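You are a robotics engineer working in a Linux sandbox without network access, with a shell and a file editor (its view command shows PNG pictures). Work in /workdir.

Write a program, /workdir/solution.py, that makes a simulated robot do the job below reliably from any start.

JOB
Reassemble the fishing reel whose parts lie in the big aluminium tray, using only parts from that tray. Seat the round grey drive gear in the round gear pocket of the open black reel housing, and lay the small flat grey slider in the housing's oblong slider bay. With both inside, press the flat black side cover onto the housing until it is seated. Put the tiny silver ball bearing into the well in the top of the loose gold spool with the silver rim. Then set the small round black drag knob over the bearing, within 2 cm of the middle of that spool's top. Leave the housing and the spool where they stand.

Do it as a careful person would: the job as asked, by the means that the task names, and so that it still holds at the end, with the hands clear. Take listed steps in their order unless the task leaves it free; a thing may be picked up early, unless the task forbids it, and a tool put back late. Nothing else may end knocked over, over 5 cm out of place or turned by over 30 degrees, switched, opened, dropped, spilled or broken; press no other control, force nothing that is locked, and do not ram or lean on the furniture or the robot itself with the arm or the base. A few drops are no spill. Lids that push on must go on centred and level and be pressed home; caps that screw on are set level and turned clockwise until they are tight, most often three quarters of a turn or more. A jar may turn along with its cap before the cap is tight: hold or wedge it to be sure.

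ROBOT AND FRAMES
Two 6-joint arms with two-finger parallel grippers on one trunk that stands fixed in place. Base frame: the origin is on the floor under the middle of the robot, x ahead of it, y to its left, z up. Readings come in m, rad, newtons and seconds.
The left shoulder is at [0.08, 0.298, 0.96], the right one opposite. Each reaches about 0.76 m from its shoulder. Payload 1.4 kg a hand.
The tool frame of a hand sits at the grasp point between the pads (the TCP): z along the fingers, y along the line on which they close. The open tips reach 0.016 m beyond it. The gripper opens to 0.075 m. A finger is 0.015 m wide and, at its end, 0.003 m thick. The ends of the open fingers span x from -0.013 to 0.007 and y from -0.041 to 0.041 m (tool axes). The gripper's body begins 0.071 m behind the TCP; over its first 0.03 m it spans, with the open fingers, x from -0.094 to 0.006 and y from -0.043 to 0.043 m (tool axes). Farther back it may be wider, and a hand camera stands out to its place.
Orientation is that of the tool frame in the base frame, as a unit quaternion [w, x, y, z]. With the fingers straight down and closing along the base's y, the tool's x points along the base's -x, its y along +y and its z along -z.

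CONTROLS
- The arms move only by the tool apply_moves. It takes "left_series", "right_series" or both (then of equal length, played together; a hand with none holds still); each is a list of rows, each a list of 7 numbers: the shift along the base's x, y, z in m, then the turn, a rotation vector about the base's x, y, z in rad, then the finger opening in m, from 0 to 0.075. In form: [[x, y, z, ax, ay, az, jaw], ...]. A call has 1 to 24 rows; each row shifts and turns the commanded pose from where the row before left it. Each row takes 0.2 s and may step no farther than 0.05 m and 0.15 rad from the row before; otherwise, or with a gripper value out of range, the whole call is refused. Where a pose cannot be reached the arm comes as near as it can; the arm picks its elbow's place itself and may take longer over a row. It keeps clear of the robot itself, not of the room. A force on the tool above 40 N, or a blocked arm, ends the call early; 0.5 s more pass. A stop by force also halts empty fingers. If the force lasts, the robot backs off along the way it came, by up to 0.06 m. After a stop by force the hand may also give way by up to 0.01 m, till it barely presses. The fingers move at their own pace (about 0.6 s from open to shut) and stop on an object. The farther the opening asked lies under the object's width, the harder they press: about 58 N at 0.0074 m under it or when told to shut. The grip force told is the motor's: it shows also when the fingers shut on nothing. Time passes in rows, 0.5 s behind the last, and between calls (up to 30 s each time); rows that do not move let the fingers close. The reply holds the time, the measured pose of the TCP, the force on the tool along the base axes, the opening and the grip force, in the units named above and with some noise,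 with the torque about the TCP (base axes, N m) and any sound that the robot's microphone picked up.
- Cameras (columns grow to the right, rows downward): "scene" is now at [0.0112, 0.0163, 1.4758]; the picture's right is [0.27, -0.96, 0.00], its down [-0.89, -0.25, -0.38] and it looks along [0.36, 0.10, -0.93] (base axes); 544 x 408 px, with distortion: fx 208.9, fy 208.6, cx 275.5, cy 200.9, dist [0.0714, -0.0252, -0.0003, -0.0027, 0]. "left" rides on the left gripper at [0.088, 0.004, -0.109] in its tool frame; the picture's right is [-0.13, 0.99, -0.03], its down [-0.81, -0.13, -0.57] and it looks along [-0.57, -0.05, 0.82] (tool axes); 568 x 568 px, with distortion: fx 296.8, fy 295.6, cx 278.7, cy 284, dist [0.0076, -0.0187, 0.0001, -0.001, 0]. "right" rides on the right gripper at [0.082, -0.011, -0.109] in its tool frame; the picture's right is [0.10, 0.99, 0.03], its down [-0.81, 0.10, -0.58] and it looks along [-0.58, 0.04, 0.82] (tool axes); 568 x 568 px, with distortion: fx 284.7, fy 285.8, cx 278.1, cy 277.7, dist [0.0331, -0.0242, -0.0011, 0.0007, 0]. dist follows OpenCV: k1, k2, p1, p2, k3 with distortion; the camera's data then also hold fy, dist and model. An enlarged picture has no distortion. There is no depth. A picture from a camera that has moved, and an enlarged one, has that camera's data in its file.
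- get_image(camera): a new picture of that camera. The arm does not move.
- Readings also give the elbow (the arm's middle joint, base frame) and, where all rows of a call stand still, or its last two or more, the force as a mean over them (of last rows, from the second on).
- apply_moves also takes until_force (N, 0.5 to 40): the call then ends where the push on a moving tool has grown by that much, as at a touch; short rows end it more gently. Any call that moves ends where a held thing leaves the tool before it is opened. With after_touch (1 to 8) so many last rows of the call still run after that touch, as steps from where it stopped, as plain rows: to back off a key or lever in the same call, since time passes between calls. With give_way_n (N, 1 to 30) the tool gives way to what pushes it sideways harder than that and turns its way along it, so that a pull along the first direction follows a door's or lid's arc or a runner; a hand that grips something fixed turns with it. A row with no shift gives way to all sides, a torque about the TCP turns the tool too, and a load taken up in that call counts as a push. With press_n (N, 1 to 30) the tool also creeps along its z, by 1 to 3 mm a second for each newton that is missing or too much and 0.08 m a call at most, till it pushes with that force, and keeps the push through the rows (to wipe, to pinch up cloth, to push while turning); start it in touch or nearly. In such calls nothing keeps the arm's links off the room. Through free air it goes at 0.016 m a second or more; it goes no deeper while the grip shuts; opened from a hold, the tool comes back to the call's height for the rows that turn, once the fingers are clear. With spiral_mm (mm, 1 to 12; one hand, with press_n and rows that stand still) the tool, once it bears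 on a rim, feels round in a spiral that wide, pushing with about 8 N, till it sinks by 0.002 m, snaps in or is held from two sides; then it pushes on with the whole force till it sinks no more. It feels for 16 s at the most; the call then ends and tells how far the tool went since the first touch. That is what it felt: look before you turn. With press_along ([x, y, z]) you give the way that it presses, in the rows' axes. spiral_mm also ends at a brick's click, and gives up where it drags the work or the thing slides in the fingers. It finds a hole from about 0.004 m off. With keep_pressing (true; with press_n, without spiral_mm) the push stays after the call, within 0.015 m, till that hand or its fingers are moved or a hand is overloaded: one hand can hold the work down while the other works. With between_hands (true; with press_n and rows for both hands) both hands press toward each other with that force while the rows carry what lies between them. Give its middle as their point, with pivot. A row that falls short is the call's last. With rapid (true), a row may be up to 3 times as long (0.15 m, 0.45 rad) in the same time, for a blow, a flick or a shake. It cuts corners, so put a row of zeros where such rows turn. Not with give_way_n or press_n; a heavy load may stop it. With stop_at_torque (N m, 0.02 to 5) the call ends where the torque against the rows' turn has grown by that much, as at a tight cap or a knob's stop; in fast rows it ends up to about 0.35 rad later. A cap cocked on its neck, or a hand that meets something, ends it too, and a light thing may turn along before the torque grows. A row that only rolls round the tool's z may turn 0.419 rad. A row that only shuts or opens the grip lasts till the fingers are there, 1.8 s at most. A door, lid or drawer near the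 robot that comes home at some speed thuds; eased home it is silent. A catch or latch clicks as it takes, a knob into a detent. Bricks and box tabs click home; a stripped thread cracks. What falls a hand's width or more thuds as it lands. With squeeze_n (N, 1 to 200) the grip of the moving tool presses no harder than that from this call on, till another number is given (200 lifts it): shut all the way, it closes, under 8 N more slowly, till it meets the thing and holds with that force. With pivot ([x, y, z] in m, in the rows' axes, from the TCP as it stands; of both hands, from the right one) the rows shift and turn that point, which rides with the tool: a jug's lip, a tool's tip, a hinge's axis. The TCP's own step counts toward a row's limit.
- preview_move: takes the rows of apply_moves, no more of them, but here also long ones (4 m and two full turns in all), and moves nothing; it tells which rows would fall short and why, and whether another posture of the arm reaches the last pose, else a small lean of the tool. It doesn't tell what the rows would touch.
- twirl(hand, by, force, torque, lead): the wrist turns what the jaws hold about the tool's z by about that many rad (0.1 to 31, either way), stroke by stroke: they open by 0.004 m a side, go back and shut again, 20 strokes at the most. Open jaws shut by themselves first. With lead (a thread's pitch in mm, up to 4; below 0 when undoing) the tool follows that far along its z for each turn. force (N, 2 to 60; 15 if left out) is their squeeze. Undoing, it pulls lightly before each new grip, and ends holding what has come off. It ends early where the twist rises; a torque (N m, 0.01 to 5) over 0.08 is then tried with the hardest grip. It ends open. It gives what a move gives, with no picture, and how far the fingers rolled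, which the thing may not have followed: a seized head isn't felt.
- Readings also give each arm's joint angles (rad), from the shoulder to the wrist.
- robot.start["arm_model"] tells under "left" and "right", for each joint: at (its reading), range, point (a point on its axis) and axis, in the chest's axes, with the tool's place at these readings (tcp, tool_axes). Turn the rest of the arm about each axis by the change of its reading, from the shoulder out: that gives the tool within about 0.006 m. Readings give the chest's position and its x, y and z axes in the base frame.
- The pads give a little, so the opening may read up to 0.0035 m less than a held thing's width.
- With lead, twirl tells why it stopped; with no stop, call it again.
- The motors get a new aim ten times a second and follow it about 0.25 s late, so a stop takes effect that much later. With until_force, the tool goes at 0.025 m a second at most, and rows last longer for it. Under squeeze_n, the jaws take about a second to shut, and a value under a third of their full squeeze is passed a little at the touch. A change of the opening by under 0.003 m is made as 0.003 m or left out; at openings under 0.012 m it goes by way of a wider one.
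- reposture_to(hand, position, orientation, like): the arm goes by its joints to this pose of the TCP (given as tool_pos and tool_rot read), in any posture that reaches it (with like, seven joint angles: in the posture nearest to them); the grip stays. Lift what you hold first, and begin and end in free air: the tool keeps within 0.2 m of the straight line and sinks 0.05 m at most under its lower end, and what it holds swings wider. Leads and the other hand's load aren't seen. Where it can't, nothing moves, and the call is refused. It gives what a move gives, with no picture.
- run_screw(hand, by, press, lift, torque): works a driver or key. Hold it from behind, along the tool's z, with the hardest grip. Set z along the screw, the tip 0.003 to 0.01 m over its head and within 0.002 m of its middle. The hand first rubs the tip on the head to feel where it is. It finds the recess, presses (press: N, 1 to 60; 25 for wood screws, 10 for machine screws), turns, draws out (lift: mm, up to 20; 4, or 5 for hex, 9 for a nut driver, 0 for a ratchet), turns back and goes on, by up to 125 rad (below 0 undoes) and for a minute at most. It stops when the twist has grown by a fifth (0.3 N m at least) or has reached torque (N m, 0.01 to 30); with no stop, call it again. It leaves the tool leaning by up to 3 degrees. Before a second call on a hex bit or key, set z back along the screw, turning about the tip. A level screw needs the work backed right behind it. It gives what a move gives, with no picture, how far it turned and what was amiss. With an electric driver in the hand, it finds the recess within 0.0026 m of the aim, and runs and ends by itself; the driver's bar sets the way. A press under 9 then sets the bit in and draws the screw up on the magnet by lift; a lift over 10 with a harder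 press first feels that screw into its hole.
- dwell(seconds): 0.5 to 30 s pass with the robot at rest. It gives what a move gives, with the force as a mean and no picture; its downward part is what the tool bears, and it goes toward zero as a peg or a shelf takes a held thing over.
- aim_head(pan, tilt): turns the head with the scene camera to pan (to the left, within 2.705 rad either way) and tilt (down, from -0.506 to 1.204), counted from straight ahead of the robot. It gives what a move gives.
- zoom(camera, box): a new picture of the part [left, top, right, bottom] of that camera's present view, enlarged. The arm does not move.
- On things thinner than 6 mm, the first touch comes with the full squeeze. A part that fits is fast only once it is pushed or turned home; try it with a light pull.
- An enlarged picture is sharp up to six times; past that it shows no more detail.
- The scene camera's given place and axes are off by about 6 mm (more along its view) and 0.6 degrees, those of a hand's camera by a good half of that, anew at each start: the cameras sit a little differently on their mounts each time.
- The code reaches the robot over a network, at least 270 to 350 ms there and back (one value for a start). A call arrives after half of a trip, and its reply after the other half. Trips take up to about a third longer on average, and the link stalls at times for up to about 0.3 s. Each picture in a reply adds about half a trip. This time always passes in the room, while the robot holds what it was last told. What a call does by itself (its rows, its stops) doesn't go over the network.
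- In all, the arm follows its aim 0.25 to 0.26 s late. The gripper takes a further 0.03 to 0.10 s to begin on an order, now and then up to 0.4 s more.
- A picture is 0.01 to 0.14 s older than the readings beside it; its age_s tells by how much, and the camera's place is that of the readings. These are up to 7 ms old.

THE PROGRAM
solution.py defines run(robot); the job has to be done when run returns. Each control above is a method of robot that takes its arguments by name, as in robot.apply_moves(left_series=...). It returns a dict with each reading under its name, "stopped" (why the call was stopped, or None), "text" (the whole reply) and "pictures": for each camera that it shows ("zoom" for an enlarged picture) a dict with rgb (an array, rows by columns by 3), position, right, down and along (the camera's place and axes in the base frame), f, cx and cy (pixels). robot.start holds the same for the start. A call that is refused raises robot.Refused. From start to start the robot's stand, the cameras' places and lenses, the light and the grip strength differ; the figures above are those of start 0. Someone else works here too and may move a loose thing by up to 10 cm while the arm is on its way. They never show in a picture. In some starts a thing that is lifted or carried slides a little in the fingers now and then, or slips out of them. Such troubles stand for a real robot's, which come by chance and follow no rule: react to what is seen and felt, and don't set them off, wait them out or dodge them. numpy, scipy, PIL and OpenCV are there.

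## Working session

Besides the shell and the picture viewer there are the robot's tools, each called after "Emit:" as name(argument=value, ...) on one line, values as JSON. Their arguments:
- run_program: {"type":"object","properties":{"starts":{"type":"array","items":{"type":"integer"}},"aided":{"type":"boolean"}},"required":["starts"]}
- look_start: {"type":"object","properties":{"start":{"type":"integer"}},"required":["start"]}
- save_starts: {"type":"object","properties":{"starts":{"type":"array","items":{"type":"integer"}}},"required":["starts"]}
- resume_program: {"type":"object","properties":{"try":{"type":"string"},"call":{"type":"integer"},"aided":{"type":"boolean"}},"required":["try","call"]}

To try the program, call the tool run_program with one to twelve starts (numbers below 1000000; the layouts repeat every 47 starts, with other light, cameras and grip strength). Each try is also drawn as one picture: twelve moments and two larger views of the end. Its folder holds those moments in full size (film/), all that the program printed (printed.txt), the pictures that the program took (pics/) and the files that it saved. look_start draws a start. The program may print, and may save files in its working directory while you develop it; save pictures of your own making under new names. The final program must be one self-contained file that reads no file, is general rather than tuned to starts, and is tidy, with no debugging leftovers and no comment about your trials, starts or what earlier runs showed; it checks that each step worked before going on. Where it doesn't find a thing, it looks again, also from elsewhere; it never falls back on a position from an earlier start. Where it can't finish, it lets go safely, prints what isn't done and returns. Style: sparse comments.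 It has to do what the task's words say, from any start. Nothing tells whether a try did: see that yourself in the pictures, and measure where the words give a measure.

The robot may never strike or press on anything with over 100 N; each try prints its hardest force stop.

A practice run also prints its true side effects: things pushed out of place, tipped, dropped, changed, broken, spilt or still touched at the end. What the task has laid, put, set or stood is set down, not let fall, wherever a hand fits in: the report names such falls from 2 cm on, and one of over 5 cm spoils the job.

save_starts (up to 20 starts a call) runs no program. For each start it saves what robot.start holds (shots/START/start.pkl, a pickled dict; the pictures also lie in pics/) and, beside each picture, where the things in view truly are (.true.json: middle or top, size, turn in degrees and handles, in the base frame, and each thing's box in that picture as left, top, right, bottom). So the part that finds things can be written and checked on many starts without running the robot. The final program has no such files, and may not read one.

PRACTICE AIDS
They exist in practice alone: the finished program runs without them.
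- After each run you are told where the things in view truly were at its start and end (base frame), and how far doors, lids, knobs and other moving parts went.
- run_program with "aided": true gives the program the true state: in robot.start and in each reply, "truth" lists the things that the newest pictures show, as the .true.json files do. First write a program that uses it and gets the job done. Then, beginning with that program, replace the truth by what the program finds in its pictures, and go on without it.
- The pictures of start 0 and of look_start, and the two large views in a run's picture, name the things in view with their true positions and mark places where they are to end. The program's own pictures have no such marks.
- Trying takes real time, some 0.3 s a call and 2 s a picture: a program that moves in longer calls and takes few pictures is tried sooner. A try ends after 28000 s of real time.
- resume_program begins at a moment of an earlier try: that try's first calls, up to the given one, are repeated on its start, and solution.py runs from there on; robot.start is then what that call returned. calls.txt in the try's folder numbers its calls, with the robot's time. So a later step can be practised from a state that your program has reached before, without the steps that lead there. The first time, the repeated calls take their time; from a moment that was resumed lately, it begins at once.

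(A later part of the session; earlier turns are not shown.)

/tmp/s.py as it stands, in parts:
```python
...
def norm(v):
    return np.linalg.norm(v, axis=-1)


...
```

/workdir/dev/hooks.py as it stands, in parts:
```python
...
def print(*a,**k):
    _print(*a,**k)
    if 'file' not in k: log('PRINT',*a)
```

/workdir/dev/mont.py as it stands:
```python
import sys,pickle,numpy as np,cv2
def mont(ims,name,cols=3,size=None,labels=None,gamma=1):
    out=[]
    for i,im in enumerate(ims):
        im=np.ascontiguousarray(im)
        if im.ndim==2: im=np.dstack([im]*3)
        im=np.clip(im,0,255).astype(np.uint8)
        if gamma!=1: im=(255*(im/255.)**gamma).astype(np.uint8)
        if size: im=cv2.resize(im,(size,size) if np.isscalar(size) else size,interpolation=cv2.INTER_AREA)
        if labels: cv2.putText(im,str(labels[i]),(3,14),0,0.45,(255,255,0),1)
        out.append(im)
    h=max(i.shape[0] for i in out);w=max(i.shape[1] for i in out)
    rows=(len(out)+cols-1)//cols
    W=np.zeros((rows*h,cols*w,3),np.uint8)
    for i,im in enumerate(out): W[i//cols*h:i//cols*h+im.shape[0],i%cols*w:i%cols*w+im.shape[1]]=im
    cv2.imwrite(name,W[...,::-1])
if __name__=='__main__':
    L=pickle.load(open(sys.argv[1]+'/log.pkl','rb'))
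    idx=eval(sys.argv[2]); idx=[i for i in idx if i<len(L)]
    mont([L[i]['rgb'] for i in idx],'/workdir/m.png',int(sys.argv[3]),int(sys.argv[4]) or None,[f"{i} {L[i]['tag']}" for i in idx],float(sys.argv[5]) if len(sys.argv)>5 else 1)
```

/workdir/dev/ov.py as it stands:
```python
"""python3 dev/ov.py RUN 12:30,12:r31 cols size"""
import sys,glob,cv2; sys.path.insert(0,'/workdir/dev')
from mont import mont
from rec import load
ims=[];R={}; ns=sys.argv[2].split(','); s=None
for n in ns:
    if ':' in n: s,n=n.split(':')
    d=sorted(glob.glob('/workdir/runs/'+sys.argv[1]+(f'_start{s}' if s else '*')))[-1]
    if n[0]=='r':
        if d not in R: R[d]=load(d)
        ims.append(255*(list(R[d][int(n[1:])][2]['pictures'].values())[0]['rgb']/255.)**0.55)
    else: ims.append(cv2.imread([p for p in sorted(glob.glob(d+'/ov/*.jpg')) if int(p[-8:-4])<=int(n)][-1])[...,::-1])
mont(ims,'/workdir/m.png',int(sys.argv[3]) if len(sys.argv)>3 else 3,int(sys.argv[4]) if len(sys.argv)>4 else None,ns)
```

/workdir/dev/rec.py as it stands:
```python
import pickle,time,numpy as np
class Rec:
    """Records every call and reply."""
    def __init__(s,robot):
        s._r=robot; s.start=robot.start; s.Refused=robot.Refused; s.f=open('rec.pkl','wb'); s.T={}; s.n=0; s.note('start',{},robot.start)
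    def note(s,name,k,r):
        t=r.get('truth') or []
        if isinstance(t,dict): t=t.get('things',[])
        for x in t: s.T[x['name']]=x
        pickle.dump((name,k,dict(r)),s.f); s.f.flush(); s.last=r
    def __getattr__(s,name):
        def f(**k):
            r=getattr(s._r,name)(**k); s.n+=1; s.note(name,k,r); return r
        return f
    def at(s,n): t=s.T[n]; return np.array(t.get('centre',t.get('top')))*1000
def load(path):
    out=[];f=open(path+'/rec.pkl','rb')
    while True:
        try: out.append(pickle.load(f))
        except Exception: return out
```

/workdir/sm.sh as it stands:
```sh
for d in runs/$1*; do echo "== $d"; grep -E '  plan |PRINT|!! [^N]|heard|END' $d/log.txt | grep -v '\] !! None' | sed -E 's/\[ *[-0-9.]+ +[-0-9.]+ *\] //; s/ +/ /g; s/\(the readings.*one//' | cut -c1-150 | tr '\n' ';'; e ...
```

Emit:
run_program(starts=[28,29,30,31,32,33], aided=true)

```text
start 28: the program ran to its end; ended at 887 s after 376 calls; force stops 0; side effects: none; picture: runs/033_start28/film.png
truly, at the start (base frame, m): main drive gear middle [0.54, -0.164, 0.777], turned 106.0 degrees; gear pocket top [0.528, -0.004, 0.771], turned -118.0 degrees; oscillation slider middle [0.538, -0.051, 0.773], turned -104.0 degrees; slider bay top [0.538, 0.012, 0.776], turned -118.0 degrees; open reel housing middle [0.505, -0.008, 0.778], turned -118.0 degrees; large ball bearing middle [0.36, -0.062, 0.771], turned -102.0 degrees; gold spool well top [0.371, 0.061, 0.792], turned -92.0 degrees; loose drag knob middle [0.425, -0.022, 0.774], turned 131.0 degrees; gold spool middle [0.371, 0.061, 0.785], turned -92.0 degrees; reel side cover middle [0.374, -0.015, 0.773], turned -92.0 degrees; folded used tissue middle [0.453,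 0.051, 0.771], its own corners [[0.448, 0.084, 0.769], [0.445, 0.084, 0.77], [0.445, 0.083, 0.77], [0.448, 0.084, 0.771]], 29% lying open; green handled pliers handle middle [0.367, -0.419, 0.772], turned to 0.0 degrees (shut 0.0, open 32.0); green handled pliers middle [0.378, -0.409, 0.772], turned 173.0 degrees; aluminium work tray middle [0.437, -0.067, 0.779], turned -92.0 degrees; greasy tissue shred middle [0.407, -0.083, 0.772], turned -175.0 degrees; greasy tissue shred middle [0.444, -0.071, 0.771], turned 161.0 degrees
truly, at the end (base frame, m): main drive gear middle [0.528, -0.003, 0.78], turned 127.0 degrees; gear pocket top [0.528, -0.003, 0.771], turned -121.0 degrees; slider bay top [0.538, 0.012, 0.776], turned -121.0 degrees; open reel housing middle [0.504, -0.006, 0.778], turned -121.0 degrees; large ball bearing middle [0.368, 0.058, 0.794], turned -89.0 degrees; gold spool well top [0.37, 0.06, 0.792], turned -93.0 degrees; loose drag knob middle [0.373, 0.06, 0.806], turned 134.0 degrees; gold spool middle [0.37, 0.06, 0.785], turned -93.0 degrees; stubby screwdriver middle [0.368, -0.29, 0.778], turned 172.0 degrees; green handled pliers middle [0.378, -0.409, 0.772], turned 173.0 degrees; green handled pliers handle middle [0.367, -0.419, 0.772], turned to 0.0 degrees (shut 0.0, open 32.0); small blue pliers middle [0.418, -0.38, 0.771], turned 165.0 degrees; small blue pliers handle middle [0.407, -0.387, 0.771], turned to 0.0 degrees (shut 0.0, open 32.0); sandpaper strip middle [0.328, -0.214, 0.769], turned -66.0 degrees; sandpaper strip middle [0.339, -0.21, 0.769], turned -121.0 degrees; sandpaper strip middle [0.331, -0.207, 0.769], turned -61.0 degrees
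truly, parts that move: green handled pliers handle turns from 0 (shut) to 32 (open) degrees: 0 at the start, 0 to 0 on the way, 0 at the end; small blue pliers handle turns from 0 (shut) to 32 (open) degrees: 0 at the start, 0 to 0 on the way, 0 at the end; blue banded reel crank turns from 0 (shut) to 360 (open) degrees: 0 at the start, 0 to 0 on the way, 0 at the end; multitool handle turns from 42 (shut) to 0 (open) degrees: 0 at the start, 0 to 0 on the way, 0 at the end
Setback: DROPPED gear 0.47.
Setback: DROPPED slider 0.51.
Setback: DROPPED cover 0.78.
Setback: the fingers do not get down to the cover.
Setback: the fingers do not get down to the cover.
Setback: DROPPED bearing 1.00.
Setback: DROPPED knob 0.83.
The reel is assembled.

start 29: the program ran to its end; ended at 824 s after 357 calls; force stops 0; side effects: none; picture: runs/033_start29/film.png
truly, at the start (base frame, m): main drive gear middle [0.555, -0.119, 0.775], turned -85.0 degrees; gear pocket top [0.539, 0.041, 0.769], turned -117.0 degrees; oscillation slider middle [0.55, -0.007, 0.771], turned 121.0 degrees; slider bay top [0.548, 0.056, 0.774], turned -117.0 degrees; open reel housing middle [0.515, 0.036, 0.776], turned -117.0 degrees; large ball bearing middle [0.363, -0.022, 0.769], turned -65.0 degrees; gold spool well top [0.38, 0.102, 0.79], turned -91.0 degrees; loose drag knob middle [0.437, 0.024, 0.772], turned -47.0 degrees; gold spool middle [0.38, 0.102, 0.783], turned -91.0 degrees; green handled pliers handle middle [0.377, -0.371, 0.77], turned to 0.0 degrees (shut 0.0, open 32.0); green handled pliers middle [0.389, -0.363, 0.77], turned 165.0 degrees; small blue pliers handle middle [0.427, -0.346, 0.769], turned to 0.0 degrees (shut 0.0, open 32.0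); small blue pliers middle [0.438, -0.338, 0.769], turned 167.0 degrees; stubby screwdriver middle [0.389, -0.258, 0.776], turned 178.0 degrees; reel side cover middle [0.385, 0.026, 0.771], turned -91.0 degrees; claw hammer middle [0.475, -0.416, 0.776], turned -159.0 degrees
truly, at the end (base frame, m): main drive gear middle [0.536, 0.041, 0.778], turned -22.0 degrees; gear pocket top [0.536, 0.041, 0.769], turned -117.0 degrees; oscillation slider middle [0.545, 0.057, 0.779], turned 64.0 degrees; slider bay top [0.545, 0.056, 0.774], turned -117.0 degrees; open reel housing middle [0.513, 0.036, 0.776], turned -117.0 degrees; large ball bearing middle [0.379, 0.103, 0.792], turned -48.0 degrees; gold spool well top [0.38, 0.101, 0.79], turned -91.0 degrees; loose drag knob middle [0.38, 0.102, 0.804], turned -42.0 degrees; gold spool middle [0.38, 0.101, 0.783], turned -91.0 degrees; green handled pliers middle [0.389, -0.363, 0.77], turned 165.0 degrees; green handled pliers handle middle [0.377, -0.371, 0.77], turned to 0.0 degrees (shut 0.0, open 32.0); stubby screwdriver middle [0.389, -0.258, 0.776], turned 178.0 degrees; small blue pliers handle middle [0.427, -0.346, 0.769], turned to 0.0 degrees (shut 0.0, open 32.0); small blue pliers middle [0.438, -0.338, 0.769], turned 167.0 degrees; sandpaper strip middle [0.344, -0.174, 0.767], turned -65.0 degrees; sandpaper strip middle [0.355, -0.17, 0.767], turned -120.0 degrees
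truly, parts that move: green handled pliers handle turns from 0 (shut) to 32 (open) degrees: 0 at the start, 0 to 0 on the way, 0 at the end; small blue pliers handle turns from 0 (shut) to 32 (open) degrees: 0 at the start, 0 to 0 on the way, 0 at the end; blue banded reel crank turns from 0 (shut) to 360 (open) degrees: 0 at the start, 0 to 0 on the way, 0 at the end
Setback: DROPPED gear 0.67.
Setback: DROPPED slider 1.00.
Setback: DROPPED cover 0.36.
Setback: DROPPED bearing 0.64.
Setback: DROPPED knob 0.48.
The reel is assembled.

start 30: the program ran to its end; ended at 1310 s after 572 calls; force stops 0; side effects: multitool jaw was changed; picture: runs/033_start30/film.png
truly, at the start (base frame, m): main drive gear middle [0.581, -0.078, 0.766], turned 115.0 degrees; gear pocket top [0.558, 0.081, 0.76], turned -115.0 degrees; oscillation slider middle [0.571, 0.035, 0.762], turned -101.0 degrees; slider bay top [0.566, 0.097, 0.765], turned -115.0 degrees; open reel housing middle [0.535, 0.075, 0.766], turned -115.0 degrees; large ball bearing middle [0.393, 0.013, 0.76], turned 97.0 degrees; gold spool well top [0.397, 0.135, 0.781], turned -88.0 degrees; loose drag knob middle [0.457, 0.06, 0.763], turned -79.0 degrees; gold spool middle [0.397, 0.135, 0.774], turned -89.0 degrees; folded used tissue middle [0.479, 0.131, 0.76], its own corners [[0.472, 0.163, 0.758], [0.469, 0.163, 0.758], [0.469, 0.162, 0.759], [0.472, 0.163, 0.759]], 29% lying open; reel side cover middle [0.405, 0.059, 0.762], turned -89.0 degrees; yellow lined reel crank middle [0.556, 0.224, 0.769], turned to 0.0 degrees (shut 0.0, open 360.0); medium flat screwdriver bit middle [0.558, 0.178, 0.761], turned 141.0 degrees; green handled pliers handle middle [0.418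, -0.348, 0.76], turned to 0.0 degrees (shut 0.0, open 32.0); green handled pliers middle [0.427, -0.337, 0.76], turned 178.0 degrees; large cross screwdriver bit middle [0.565, 0.153, 0.761], turned -175.0 degrees
truly, at the end (base frame, m): main drive gear middle [0.603, 0.057, 0.769], turned 128.0 degrees; gear pocket top [0.603, 0.056, 0.76], turned -116.0 degrees; slider bay top [0.612, 0.072, 0.765], turned -116.0 degrees; open reel housing middle [0.58, 0.051, 0.766], turned -116.0 degrees; large ball bearing middle [0.47, 0.148, 0.783], turned 100.0 degrees; gold spool well top [0.467, 0.149, 0.781], turned -100.0 degrees; loose drag knob middle [0.468, 0.149, 0.795], turned -82.0 degrees; gold spool middle [0.467, 0.149, 0.774], turned -100.0 degrees; green handled pliers middle [0.427, -0.337, 0.76], turned 178.0 degrees; green handled pliers handle middle [0.418, -0.348, 0.76], turned to 0.0 degrees (shut 0.0, open 32.0); stubby screwdriver middle [0.437, -0.22, 0.767], turned 174.0 degrees; small blue pliers handle middle [0.463, -0.31, 0.76], turned to 0.0 degrees (shut 0.0, open 32.0); small blue pliers middle [0.474, -0.302, 0.759], turned 169.0 degrees; claw hammer middle [0.514, -0.378, 0.766], turned -156.0 degrees; sandpaper strip middle [0.386, -0.117, 0.758], turned -75.0 degrees; sandpaper strip middle [0.398, -0.115, 0.758], turned -129.0 degrees
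truly, parts that move: yellow lined reel crank turns from 0 (shut) to 360 (open) degrees: 0 at the start, 0 to 0 on the way, 0 at the end; green handled pliers handle turns from 0 (shut) to 32 (open) degrees: 0 at the start, 0 to 0 on the way, 0 at the end; small blue pliers handle turns from 0 (shut) to 32 (open) degrees: 0 at the start, 0 to 0 on the way, 0 at the end; blue banded reel crank turns from 0 (shut) to 360 (open) degrees: 0 at the start, 0 to 0 on the way, 0 at the end; multitool handle turns from 42 (shut) to 0 (open) degrees: 0 at the start, 0 to 20.1 on the way, 20.1 at the end
Setback: DROPPED gear 0.48.
Setback: DROPPED slider 0.96.
Setback: DROPPED cover 1.00.
Setback: the fingers do not get down to the cover.
Setback: the cover is not where it was expected.
Setback: the housing came along with the cover.
Setback: DROPPED bearing 1.00.
Setback: DROPPED knob 0.21.
The reel is assembled.

start 31: the program ran to its end; ended at 634 s after 263 calls; force stops 0; side effects: none; picture: runs/033_start31/film.png
truly, at the start (base frame, m): main drive gear middle [0.494, -0.054, 0.769], turned -80.0 degrees; gear pocket top [0.456, 0.102, 0.763], turned -109.0 degrees; oscillation slider middle [0.474, 0.058, 0.764], turned -95.0 degrees; slider bay top [0.464, 0.119, 0.768], turned -109.0 degrees; open reel housing middle [0.434, 0.095, 0.769], turned -109.0 degrees; large ball bearing middle [0.299, 0.02, 0.762], turned 102.0 degrees; gold spool well top [0.292, 0.142, 0.783], turned -83.0 degrees; loose drag knob middle [0.358, 0.072, 0.765], turned 60.0 degrees; gold spool middle [0.292, 0.142, 0.776], turned -83.0 degrees; yellow lined reel crank middle [0.442, 0.245, 0.771], turned to 0.0 degrees (shut 0.0, open 360.0); yellow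 lined reel middle [0.506, 0.282, 0.807], turned 77.0 degrees; medium flat screwdriver bit middle [0.448, 0.199, 0.763], turned 146.0 degrees; yellow lined reel bail middle [0.521, 0.348, 0.8], turned to 0.0 degrees (shut 0.0, open 100.0); yellow lined reel rotor middle [0.514, 0.316, 0.78], turned to 0.0 degrees (shut 0.0, open 360.0); yellow lined reel spool middle [0.519, 0.337, 0.779], turned to 0.0 degrees (shut 0.0, open 360.0); large cross screwdriver bit middle [0.457, 0.175, 0.763], turned -170.0 degrees
truly, at the end (base frame, m): main drive gear middle [0.456, 0.105, 0.771], turned -27.0 degrees; gear pocket top [0.456, 0.105, 0.763], turned -108.0 degrees; oscillation slider middle [0.464, 0.121, 0.772], turned -108.0 degrees; slider bay top [0.463, 0.122, 0.768], turned -108.0 degrees; open reel housing middle [0.434, 0.097, 0.769], turned -108.0 degrees; large ball bearing middle [0.29, 0.139, 0.785], turned 117.0 degrees; gold spool well top [0.292, 0.142, 0.783], turned -83.0 degrees; loose drag knob middle [0.29, 0.141, 0.797], turned 63.0 degrees; gold spool middle [0.292, 0.142, 0.776], turned -83.0 degrees; green handled pliers handle middle [0.363, -0.333, 0.763], turned to 0.0 degrees (shut 0.0, open 32.0); green handled pliers middle [0.372, -0.322, 0.763], turned -178.0 degrees; small blue pliers handle middle [0.379, -0.29, 0.762], turned to -0.0 degrees (shut 0.0, open 32.0); small blue pliers middle [0.389, -0.28, 0.762], turned 176.0 degrees; stubby screwdriver middle [0.379, -0.219, 0.769], turned -168.0 degrees; bottle cap middle [0.575, -0.255, 0.965], turned -83.0 degrees; claw hammer middle [0.454, -0.358, 0.769], turned -151.0 degrees
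truly, parts that move: yellow lined reel crank turns from 0 (shut) to 360 (open) degrees: 0 at the start, 0 to 0 on the way, 0 at the end; yellow lined reel bail turns from 0 (shut) to 100 (open) degrees: 0 at the start, 0 to 0 on the way, 0 at the end; yellow lined reel rotor turns from 0 (shut) to 360 (open) degrees: 0 at the start, 0 to 0 on the way, 0 at the end; yellow lined reel spool turns from 0 (shut) to 360 (open) degrees: 0 at the start, 0 to 0 on the way, 0 at the end; green handled pliers handle turns from 0 (shut) to 32 (open) degrees: 0 at the start, 0 to 0 on the way, 0 at the end; small blue pliers handle turns from 0 (shut) to 32 (open) degrees: -0 at the start, -0 to -0 on the way, -0 at the end; blue banded reel crank turns from 0 (shut) to 360 (open) degrees: 0 at the start, 0 to 0 on the way, 0 at the end; multitool handle turns from 42 (shut) to 0 (open) degrees: 0 at the start, 0 to 0 on the way, 0 at the end
Setback: DROPPED gear 0.66.
Setback: DROPPED slider 0.53.
Setback: DROPPED cover 0.81.
Setback: DROPPED bearing 1.00.
Setback: DROPPED knob 1.00.
The reel is assembled.

start 32: the program ran to its end; ended at 696 s after 287 calls; force stops 0; side effects: none; picture: runs/033_start32/film.png
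truly, at the start (base frame, m): main drive gear middle [0.51, -0.13, 0.775], turned 161.0 degrees; gear pocket top [0.494, 0.03, 0.769], turned -117.0 degrees; oscillation slider middle [0.505, -0.017, 0.77], turned -89.0 degrees; slider bay top [0.504, 0.045, 0.774], turned -117.0 degrees; open reel housing middle [0.471, 0.025, 0.775], turned -117.0 degrees; large ball bearing middle [0.326, -0.036, 0.768], turned -71.0 degrees; gold spool well top [0.336, 0.091, 0.789], turned -91.0 degrees; loose drag knob middle [0.39, 0.007, 0.771], turned 155.0 degrees; gold spool middle [0.336, 0.091, 0.782], turned -91.0 degrees; green handled pliers handle middle [0.344, -0.389, 0.769], turned to 0.0 degrees (shut 0.0, open 32.0); green handled pliers middle [0.354, -0.379, 0.769], turned 174.0 degrees; small blue pliers handle middle [0.382, -0.356, 0.768], turned to 0.0 degrees (shut 0.0, open 32.0); reel side cover middle [0.341, 0.015, 0.771], turned -91.0 degrees; folded used tissue middle [0.418, 0.083, 0.768], its own corners [[0.413, 0.116, 0.766], [0.41, 0.116, 0.767], [0.41, 0.115, 0.767], [0.413, 0.115, 0.768]], 29% lying open; small blue pliers middle [0.393, -0.348, 0.768], turned 167.0 degrees; stubby screwdriver middle [0.329, -0.276, 0.775], turned -130.0 degrees
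truly, at the end (base frame, m): main drive gear middle [0.494, 0.031, 0.777], turned -148.0 degrees; gear pocket top [0.494, 0.03, 0.769], turned -117.0 degrees; oscillation slider middle [0.504, 0.046, 0.778], turned -117.0 degrees; slider bay top [0.504, 0.046, 0.774], turned -117.0 degrees; open reel housing middle [0.471, 0.026, 0.775], turned -117.0 degrees; large ball bearing middle [0.337, 0.091, 0.791], turned -56.0 degrees; gold spool well top [0.337, 0.091, 0.789], turned -91.0 degrees; loose drag knob middle [0.338, 0.091, 0.803], turned 159.0 degrees; gold spool middle [0.337, 0.091, 0.782], turned -91.0 degrees; stubby screwdriver middle [0.329, -0.276, 0.775], turned -130.0 degrees; green handled pliers middle [0.354, -0.379, 0.769], turned 174.0 degrees; green handled pliers handle middle [0.344, -0.389, 0.769], turned to 0.0 degrees (shut 0.0, open 32.0); small blue pliers handle middle [0.382, -0.356, 0.768], turned to 0.0 degrees (shut 0.0, open 32.0); small blue pliers middle [0.393, -0.348, 0.768], turned 167.0 degrees; bottle cap middle [0.564, -0.34, 0.971], turned -91.0 degrees; claw hammer middle [0.43, -0.426, 0.775], turned -159.0 degrees
truly, parts that move: green handled pliers handle turns from 0 (shut) to 32 (open) degrees: 0 at the start, 0 to 0 on the way, 0 at the end; small blue pliers handle turns from 0 (shut) to 32 (open) degrees: 0 at the start, 0 to 0 on the way, 0 at the end; blue banded reel crank turns from 0 (shut) to 360 (open) degrees: 0 at the start, 0 to 0 on the way, 0 at the end; multitool handle turns from 42 (shut) to 0 (open) degrees: 0 at the start, 0 to 0 on the way, 0 at the end
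Setback: DROPPED gear 0.26.
Setback: DROPPED slider 0.55.
Setback: DROPPED cover 0.82.
Setback: DROPPED bearing 0.23.
Setback: DROPPED knob 1.00.
The reel is assembled.

start 33: the program ran to its end; ended at 796 s after 346 calls; force stops 0; side effects: none; picture: runs/033_start33/film.png
truly, at the start (base frame, m): main drive gear middle [0.543, -0.115, 0.767], turned 63.0 degrees; gear pocket top [0.533, 0.045, 0.761], turned -119.0 degrees; oscillation slider middle [0.542, -0.002, 0.763], turned -105.0 degrees; slider bay top [0.543, 0.06, 0.766], turned -119.0 degrees; open reel housing middle [0.51, 0.041, 0.767], turned -119.0 degrees; large ball bearing middle [0.361, -0.01, 0.761], turned -69.0 degrees; gold spool well top [0.378, 0.112, 0.782], turned -93.0 degrees; loose drag knob middle [0.431, 0.032, 0.764], turned 126.0 degrees; gold spool middle [0.378, 0.112, 0.775], turned -93.0 degrees; sandpaper strip middle [0.345, -0.144, 0.759], turned -166.0 degrees; sandpaper strip middle [0.341, -0.158, 0.759], turned -122.0 degrees; red screwdriver middle [0.414, -0.105, 0.765], turned 178.0 degrees; sandpaper strip middle [0.349, -0.133, 0.759], turned -104.0 degrees; sandpaper strip middle [0.333, -0.155, 0.759], turned -62.0 degrees; sandpaper strip middle [0.36, -0.124, 0.759], turned -167.0 degrees; sandpaper strip middle [0.33, -0.162, 0.759], turned -67.0 degrees
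truly, at the end (base frame, m): main drive gear middle [0.531, 0.043, 0.77], turned 91.0 degrees; gear pocket top [0.531, 0.043, 0.761], turned -123.0 degrees; oscillation slider middle [0.543, 0.059, 0.77], turned -122.0 degrees; slider bay top [0.541, 0.057, 0.766], turned -123.0 degrees; open reel housing middle [0.507, 0.041, 0.767], turned -123.0 degrees; large ball bearing middle [0.377, 0.112, 0.784], turned -54.0 degrees; gold spool well top [0.378, 0.111, 0.782], turned -95.0 degrees; loose drag knob middle [0.379, 0.111, 0.796], turned 115.0 degrees; gold spool middle [0.378, 0.111, 0.775], turned -95.0 degrees; green handled pliers middle [0.376, -0.358, 0.761], turned 172.0 degrees; green handled pliers handle middle [0.366, -0.368, 0.761], turned to 0.0 degrees (shut 0.0, open 32.0); stubby screwdriver middle [0.362, -0.247, 0.768], turned -159.0 degrees; small blue pliers handle middle [0.406, -0.337, 0.76], turned to 0.0 degrees (shut 0.0, open 32.0); small blue pliers middle [0.417, -0.329, 0.76], turned 164.0 degrees; bottle cap middle [0.59, -0.335, 0.963], turned -90.0 degrees; claw hammer middle [0.451, -0.408, 0.767], turned -161.0 degrees
truly, parts that move: green handled pliers handle turns from 0 (shut) to 32 (open) degrees: 0 at the start, 0 to 0 on the way, 0 at the end; small blue pliers handle turns from 0 (shut) to 32 (open) degrees: 0 at the start, 0 to 0 on the way, 0 at the end; blue banded reel crank turns from 0 (shut) to 360 (open) degrees: 0 at the start, 0 to 0 on the way, 0 at the end; multitool handle turns from 42 (shut) to 0 (open) degrees: 0 at the start, 0 to 0 on the way, 0 at the end
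Setback: DROPPED gear 1.00.
Setback: DROPPED slider 0.45.
Setback: DROPPED cover 0.66.
Setback: DROPPED bearing 0.47.
Setback: DROPPED knob 0.92.
The reel is assembled.
```

```bash
cd /workdir && cat > dev/moves.py <<'E'
"""python3 dev/moves.py 'RUNGLOB' [mm]: jumps of things that are not near a hand"""
import sys,glob; sys.path.insert(0,'/workdir/dev')
from rec import load
import numpy as np
lim=float(sys.argv[2]) if len(sys.argv)>2 else 8
for d in sorted(glob.glob('/workdir/runs/'+sys.argv[1])):
    try: R=load(d)
    except Exception: continue
    last={}; hands={}
    for i,(n,k,r) in enumerate(R):
        for s in('left','right'):
            if s+'_tool_pos' in r: hands[s]=np.array(r[s+'_tool_pos'])*1000
        names=[t['name'] for t in r.get('truth',[])]
        for t in r.get('truth',[]):
            nm=t['name']
            if nm not in('main drive gear','gear pocket','oscillation slider','reel side cover','large ball bearing','gold spool','loose drag knob','multitool handle','aluminium work tray'): continue
            p=np.array(t.get('centre',t.get('top')))*1000; dist=min(np.linalg.norm(h-p) for h in hands.values())
            if nm in last:
                q,j,dj=last[nm]; m=np.linalg.norm(p-q)
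                if m>lim and (min(dist,dj)>35 or nm in('gear pocket','gold spool')): print(d[14:],j,i,nm,q.round(),p.round(),'hand dist',round(dj),round(dist),'yaw',t.get('yaw'),t.get('tilt'))
            last[nm]=p,i,dist
E
python3 dev/moves.py 033_start30 3; sh sm.sh 033_start30
```

```text
033_start30 141 142 gear pocket [557.  80. 760.] [560.  79. 760.] hand dist 44 45 yaw -115.0 None
033_start30 141 142 oscillation slider [566.  95. 769.] [569.  94. 769.] hand dist 40 40 yaw -115.0 0
033_start30 141 142 gold spool [397. 135. 774.] [401. 136. 774.] hand dist 198 198 yaw -89.0 0
033_start30 146 147 oscillation slider [569.  94. 769.] [572.  93. 769.] hand dist 40 40 yaw -116.0 0
033_start30 148 149 gold spool [404. 136. 774.] [407. 137. 774.] hand dist 199 199 yaw -90.0 0
033_start30 167 168 main drive gear [565.  78. 769.] [568.  77. 769.] hand dist 37 36 yaw 128.0 0
033_start30 167 168 oscillation slider [575.  93. 769.] [578.  92. 769.] hand dist 38 37 yaw -117.0 0
033_start30 167 168 gold spool [407. 137. 774.] [411. 139. 774.] hand dist 197 196 yaw -91.0 0
033_start30 199 200 main drive gear [571.  76. 769.] [576.  76. 769.] hand dist 36 36 yaw 126.0 0
033_start30 199 200 gear pocket [571.  77. 760.] [577.  76. 760.] hand dist 43 41 yaw -119.0 None
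033_start30 199 200 oscillation slider [582.  91. 769.] [587.  90. 769.] hand dist 37 36 yaw -119.0 0
033_start30 199 200 large ball bearing [404.  18. 760.] [408.  21. 760.] hand dist 201 201 yaw 93.0 0
033_start30 199 200 loose drag knob [471.  62. 763.] [475.  63. 763.] hand dist 128 130 yaw -83.0 0
033_start30 199 200 gold spool [415. 140. 774.] [421. 142. 774.] hand dist 196 197 yaw -93.0 0
033_start30 247 248 gear pocket [579.  76. 760.] [583.  75. 760.] hand dist 41 39 yaw -120.0 None
033_start30 247 248 large ball bearing [410.  22. 760.] [414.  25. 760.] hand dist 199 198 yaw 92.0 0
033_start30 247 248 loose drag knob [478.  64. 763.] [482.  65. 763.] hand dist 127 127 yaw -85.0 0
033_start30 247 248 gold spool [425. 143. 774.] [430. 146. 774.] hand dist 194 195 yaw -94.0 0
033_start30 135 260 aluminium work tray [471.  11. 768.] [492.  16. 768.] hand dist 132 126 yaw -94.0 0
033_start30 292 293 main drive gear [591.  72. 769.] [594.  71. 769.] hand dist 39 38 yaw 123.0 0
033_start30 292 293 oscillation slider [603.  86. 769.] [606.  85. 769.] hand dist 39 39 yaw -122.0 0
033_start30 292 293 gold spool [442. 148. 774.] [445. 149. 774.] hand dist 198 198 yaw -97.0 0
033_start30 293 294 gear pocket [594.  72. 760.] [597.  71. 760.] hand dist 44 44 yaw -122.0 None
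033_start30 292 299 multitool handle [659. 115. 764.] [664. 115. 764.] hand dist 75 76 yaw None None
033_start30 325 326 gear pocket [601.  66. 760.] [606.  64. 760.] hand dist 40 39 yaw -123.0 None
033_start30 325 326 large ball bearing [430.  28. 760.] [435.  30. 760.] hand dist 198 197 yaw 86.0 0
033_start30 325 326 loose drag knob [501.  64. 763.] [507.  63. 763.] hand dist 126 125 yaw -91.0 0
033_start30 325 326 gold spool [456. 148. 774.] [463. 148. 774.] hand dist 193 193 yaw -100.0 0
033_start30 326 327 gear pocket [606.  64. 760.] [609.  63. 760.] hand dist 39 38 yaw -124.0 None
033_start30 326 327 loose drag knob [507.  63. 763.] [510.  64. 763.] hand dist 125 125 yaw -91.0 0
033_start30 326 327 gold spool [463. 148. 774.] [466. 149. 774.] hand dist 193 193 yaw -100.0 0
033_start30 329 330 gear pocket [609.  63. 760.] [604.  62. 760.] hand dist 38 30 yaw -121.0 None
033_start30 260 341 aluminium work tray [492.  16. 768.] [514.  13. 768.] hand dist 126 139 yaw -101.0 0
033_start30 351 352 gear pocket [604.  61. 760.] [604.  57. 760.] hand dist 32 33 yaw -117.0 None
033_start30 353 354 gear pocket [604.  57. 760.] [600.  59. 766.] hand dist 33 34 yaw -117.0 None
033_start30 357 358 gear pocket [602.  59. 765.] [602.  58. 760.] hand dist 32 33 yaw -117.0 None
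== runs/033_start30
[8] plan 5.9 right housing [28. 22.6 36.8];[28] PRINT Setback: DROPPED gear 0.48.;[34] plan 5.2 right housing [28. 30.1 37.3];[68] plan 3.6 left housing [ 28. -11.1 -25.3];[99] PRINT Setback: DROPPED slider 0.96.;[105] plan 2.0 left housing [ 20. 0.9 -25.3];[122] PRINT Setback: DROPPED cover 1.00.;[131] plan 62.8 left housing [ 32. -24.8 -24.9];[253] PRINT Setback: the fingers do not get down to the cover.;[258] plan 468.9 left housing [ 32. -19.8 -28. ];[331] PRINT Setback: the cover is not where it was expected.;[339] plan 7.0 left housing [ 32. -25.2 -30.3];[355] PRINT Setback: the housing came along with the cover.;[364] plan 4.4 left housing [ 32. -27. -27.3];[484] press [-0.5 0.4 -2.3 0.1 0.3 0.2] [-2.7 1.2 14. ] ['heard: snap'];[490] plan 0.0 left spool [ 8. -34.9 -19.7];[509] PRINT Setback: DROPPED bearing 1.00.;[514] plan 0.3 left spool [ 12. -27.4 -20. ];[532] PRINT Setback: DROPPED knob 0.21.;[541] plan 0.3 left spool [ 12. -26.2 -20.1];[572] PRINT The reel is assembled.;[572] END t=8168;
```

```bash
cd /workdir && python3 dev/moves.py '0[23]*' 12 | head -40
```

```text
027_start12 237 238 gold spool [321.  93. 776.] [320.  93. 802.] hand dist 32 32 yaw -97.0 0
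027_start12 239 240 gold spool [320.  93. 802.] [321.  93. 816.] hand dist 32 33 yaw -97.0 0
027_start12 240 241 gold spool [321.  93. 816.] [243. 154. 976.] hand dist 33 31 yaw -96.0 7
027_start12 241 242 gold spool [243. 154. 976.] [294. 336. 980.] hand dist 31 29 yaw -47.0 7
027_start12 243 244 gold spool [294. 336. 980.] [-189.  116.   62.] hand dist 29 1044 yaw 0.0 0
027_start12 244 245 large ball bearing [-1400. -1588.     4.] [-1613. -1428.     4.] hand dist 2335 2418 yaw 129.0 90
027_start3 113 114 oscillation slider [401.  37. 803.] [400.  40. 768.] hand dist 36 36 yaw 122.0 0
027_start3 148 149 gear pocket [522.  15. 760.] [521.   1. 760.] hand dist 37 45 yaw -129.0 None
029_start0 259 260 gear pocket [458. 122. 781.] [465. 137. 780.] hand dist 33 34 yaw -115.0 None
029_start3 27 28 main drive gear [531. -13. 783.] [546.  -2. 783.] hand dist 41 44 yaw -24.0 0
029_start3 107 108 oscillation slider [440.  15. 786.] [442.  19. 762.] hand dist 35 56 yaw 118.0 0
029_start3 218 219 gear pocket [527.   1. 776.] [522.   4. 762.] hand dist 30 32 yaw -115.0 None
029_start3 219 220 gear pocket [522.   4. 762.] [527.   0. 779.] hand dist 32 32 yaw -115.0 None
029_start3 222 223 gear pocket [527.   0. 779.] [522.  13. 766.] hand dist 32 32 yaw -117.0 None
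033_start30 135 260 aluminium work tray [471.  11. 768.] [492.  16. 768.] hand dist 132 126 yaw -94.0 0
033_start30 260 341 aluminium work tray [492.  16. 768.] [514.  13. 768.] hand dist 126 139 yaw -101.0 0
```

```bash
cd /workdir && sed -n '/^\[119\]/,/^\[156\]/p' runs/033_start30/log.txt | grep -v -E '\]    (knob|spool|left|gear|slider|bearing) ' | sed -E 's/ +/ /g; s/gap.*//' | cut -c1-190 | head -70; python3 dev/ov.py 033 30:131,30:137,30:144,30:258 4 450
```

```text
[119] housing ok sc 0.77 sh 0.51 d [ 0.2 0.5 0.7 0.2 -0.2 0.1]
[119] cover ok sc 0.85 sh 0.86 d [-0. -0.1 0.1 0.1 -0. -0. ]
[119] S spot in tool [ 2.7 0.1 13.6] tips 0.3 
[119] place cover t=528
[120] glide [161.6 32.7 1.5] err [ 0.3 -0.5 2. ] F [-0.7 -1.1 0.3] 
[122] DROP cover 1 gear [556. 79. 769.] y130.0 t0; housing [557. 80. 760.] y-115.0 tNone; slider [566. 95. 769.] y-115.0 t0; cover [565. 87. 780.] y-115.0 t1; bearing [393. 13. 760.] y97.0 t
[122] PRINT Setback: DROPPED cover 1.00.
[122] let_go t=543
[124] glide [ 0. -0. 10.8] err [-1.1 -0.5 -2.5] F [-0.4 0.4 -2.2] 
[125] glide [ 0.1 -0. 32.5] err [ 0.2 -0.6 1.4] F [-0.2 0.2 -2.2] 
[127] advance t=552
[130] tray ok sc 0.89 sh 1.00 d [ 0. 0. -10.2 0.6 -0.4 0. ]
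[131] housing ok sc 0.70 sh 1.00 d [ 0. -0. 4.5 0.1 0.1 -0. ]
[131] cover ok sc 0.80 sh 0.51 d [ 0. 0. 2.7 0.1 0.7 -0. ]
[131] R True housing gear at [ 0.9 -0.4 3.4] mid [ 1. -0.3 11.8] yaw 120.8 tilt 0.4 | true mid [ 1.3 -0.5 11.6] yaw -115 tilt 0 base [557. 80. 757.4] -115.0
[131] R True housing slider at [-17.5 2.4 7.3] mid [-17.7 2.6 11.5] yaw 0.1 tilt 3.2 | true mid [-17.4 1.8 11.6] yaw 0 tilt 0 base [557. 80. 757.4] -115.0
[131] R False floor cover at [-6.5 13.6 0. ] mid [-17.3 16.5 5.6] yaw 0.0 tilt 0.3 | true mid [-9.7 4.3 22.6] yaw 0 tilt 1 base [557. 80. 757.4] -115.0
[131] plan cover t=585
[131] plan 62.8 left housing [0. 0.] [ 32. -24.8 -24.9]
[131] pick cover t=586
[131] bring left t=586
[135] housing ok sc 0.78 sh 0.82 d [ 6.4 -8.7 1.4 -0.4 -0.9 0.4]
[136] glide [ 94.8 0.7 -42.7] err [-0.3 -0.2 -2.5] F [ 1.6 -0.4 1.5] 
[137] housing ok sc 0.56 sh 0.52 d [-1.1 -0.6 1.1 0.7 0.2 0.4]
[137] cover MOVED sc 0.65 sh 0.41 d [16.3 14. 0.7 1. 1.4 3.2]
[137] S spot in tool [ 17.4 -15.2 64.5] tips 50.8 
[138] glide [ 4.2 -21.7 -25.8] err [ 0.4 -0.3 3.2] F [-4.6 3.1 1.2] 
[139] housing ok sc 0.64 sh 0.44 d [ 0.9 -0.2 -0.4 0.2 0. -0. ]
[139] cover MOVED sc 0.62 sh 0.42 d [-2. 4. 0.7 1.7 1.3 1. ]
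[139] S spot in tool [13.4 0.9 40.2] tips 28.2 
[139] line_up left 1.5 t=616
[140] glide [ 3.9 -0.8 -16.9] err [-0.9 0.4 6.9] F [-0.9 0.9 4.8] 
[141] glide [ 1.9 1.9 -7. ] err [-0.6 0.2 6.8] F [-3.7 0.6 6.2] 
[142] glide [ 0.6 -0.3 -6.8] err [ 2.4 -0.9 7.1] F [-2.7 0.7 4.1] 
[143] glide [-2.5 0.8 -7.1] err [ 2.5 -0.7 7.3] F [-2.9 0.6 4.6] 
[144] glide [-2.5 0.7 -7.3] err [ 2.5 -1.1 7.4] F [-1.4 0.1 3.3] 
[145] glide [-2.5 1. -7.4] err [ 2.7 -0.8 7.3] F [-3.5 0.3 2.9] 
[146] housing ok sc 0.58 sh 0.48 d [-0.9 3.2 -0.1 0.3 0.3 -0.3]
[146] cover ok sc 0.59 sh 0.42 d [0.3 0.7 1.1 2. 0.2 0.1]
[146] S spot in tool [11.2 -0.4 28.9] tips 17.3 
[147] glide [ 0.2 0.2 -6.3] err [ 1.8 -1.1 6.7] F [1. 0.1 3.6] 
[148] glide [-1.9 1. -6.7] err [ 3.2 -1.3 6.3] F [ 2.8 -1.6 6.5] 
[149] glide [-3.2 1.5 -6.3] err [ 5.1 -2.1 6.1] F [-0.5 -0.7 6. ] 
[150] glide [-5.5 1.4 -6.1] err [ 5. -1.1 6.2] F [-2.1 1.2 2.9] 
[151] glide [-5. 1.2 -6.2] err [ 4.7 -1.6 6.1] F [-1.2 -0.5 3.5] 
[152] glide [-4.8 1.4 -6.1] err [ 4.1 -1.1 5.5] F [-1.8 0. 2.3] 
[153] housing NO sc 0.48 sh 0.49 d [-1.6 5.3 -0.4 0.1 0.6 -0.7]
[153] cover ok sc 0.52 sh 0.51 d [-2.2 2.3 2.8 0.8 0.3 -0.2]
[153] S spot in tool [11.5 0.9 24.5] tips 13.7 
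[154] glide [-1.2 2.8 -2.8] err [ 1.2 -2.1 3. ] F [ 4.8 -2.3 4.4] 
[155] glide [-1.3 2.1 -3.1] err [ 1.2 -2.1 3. ] F [-1.7 -0.1 2.6] 
[156] glide [-1.3 2.1 -3. ] err [ 1.4 -2.1 3. ] F [-6.2 2.1 3. ] 
```

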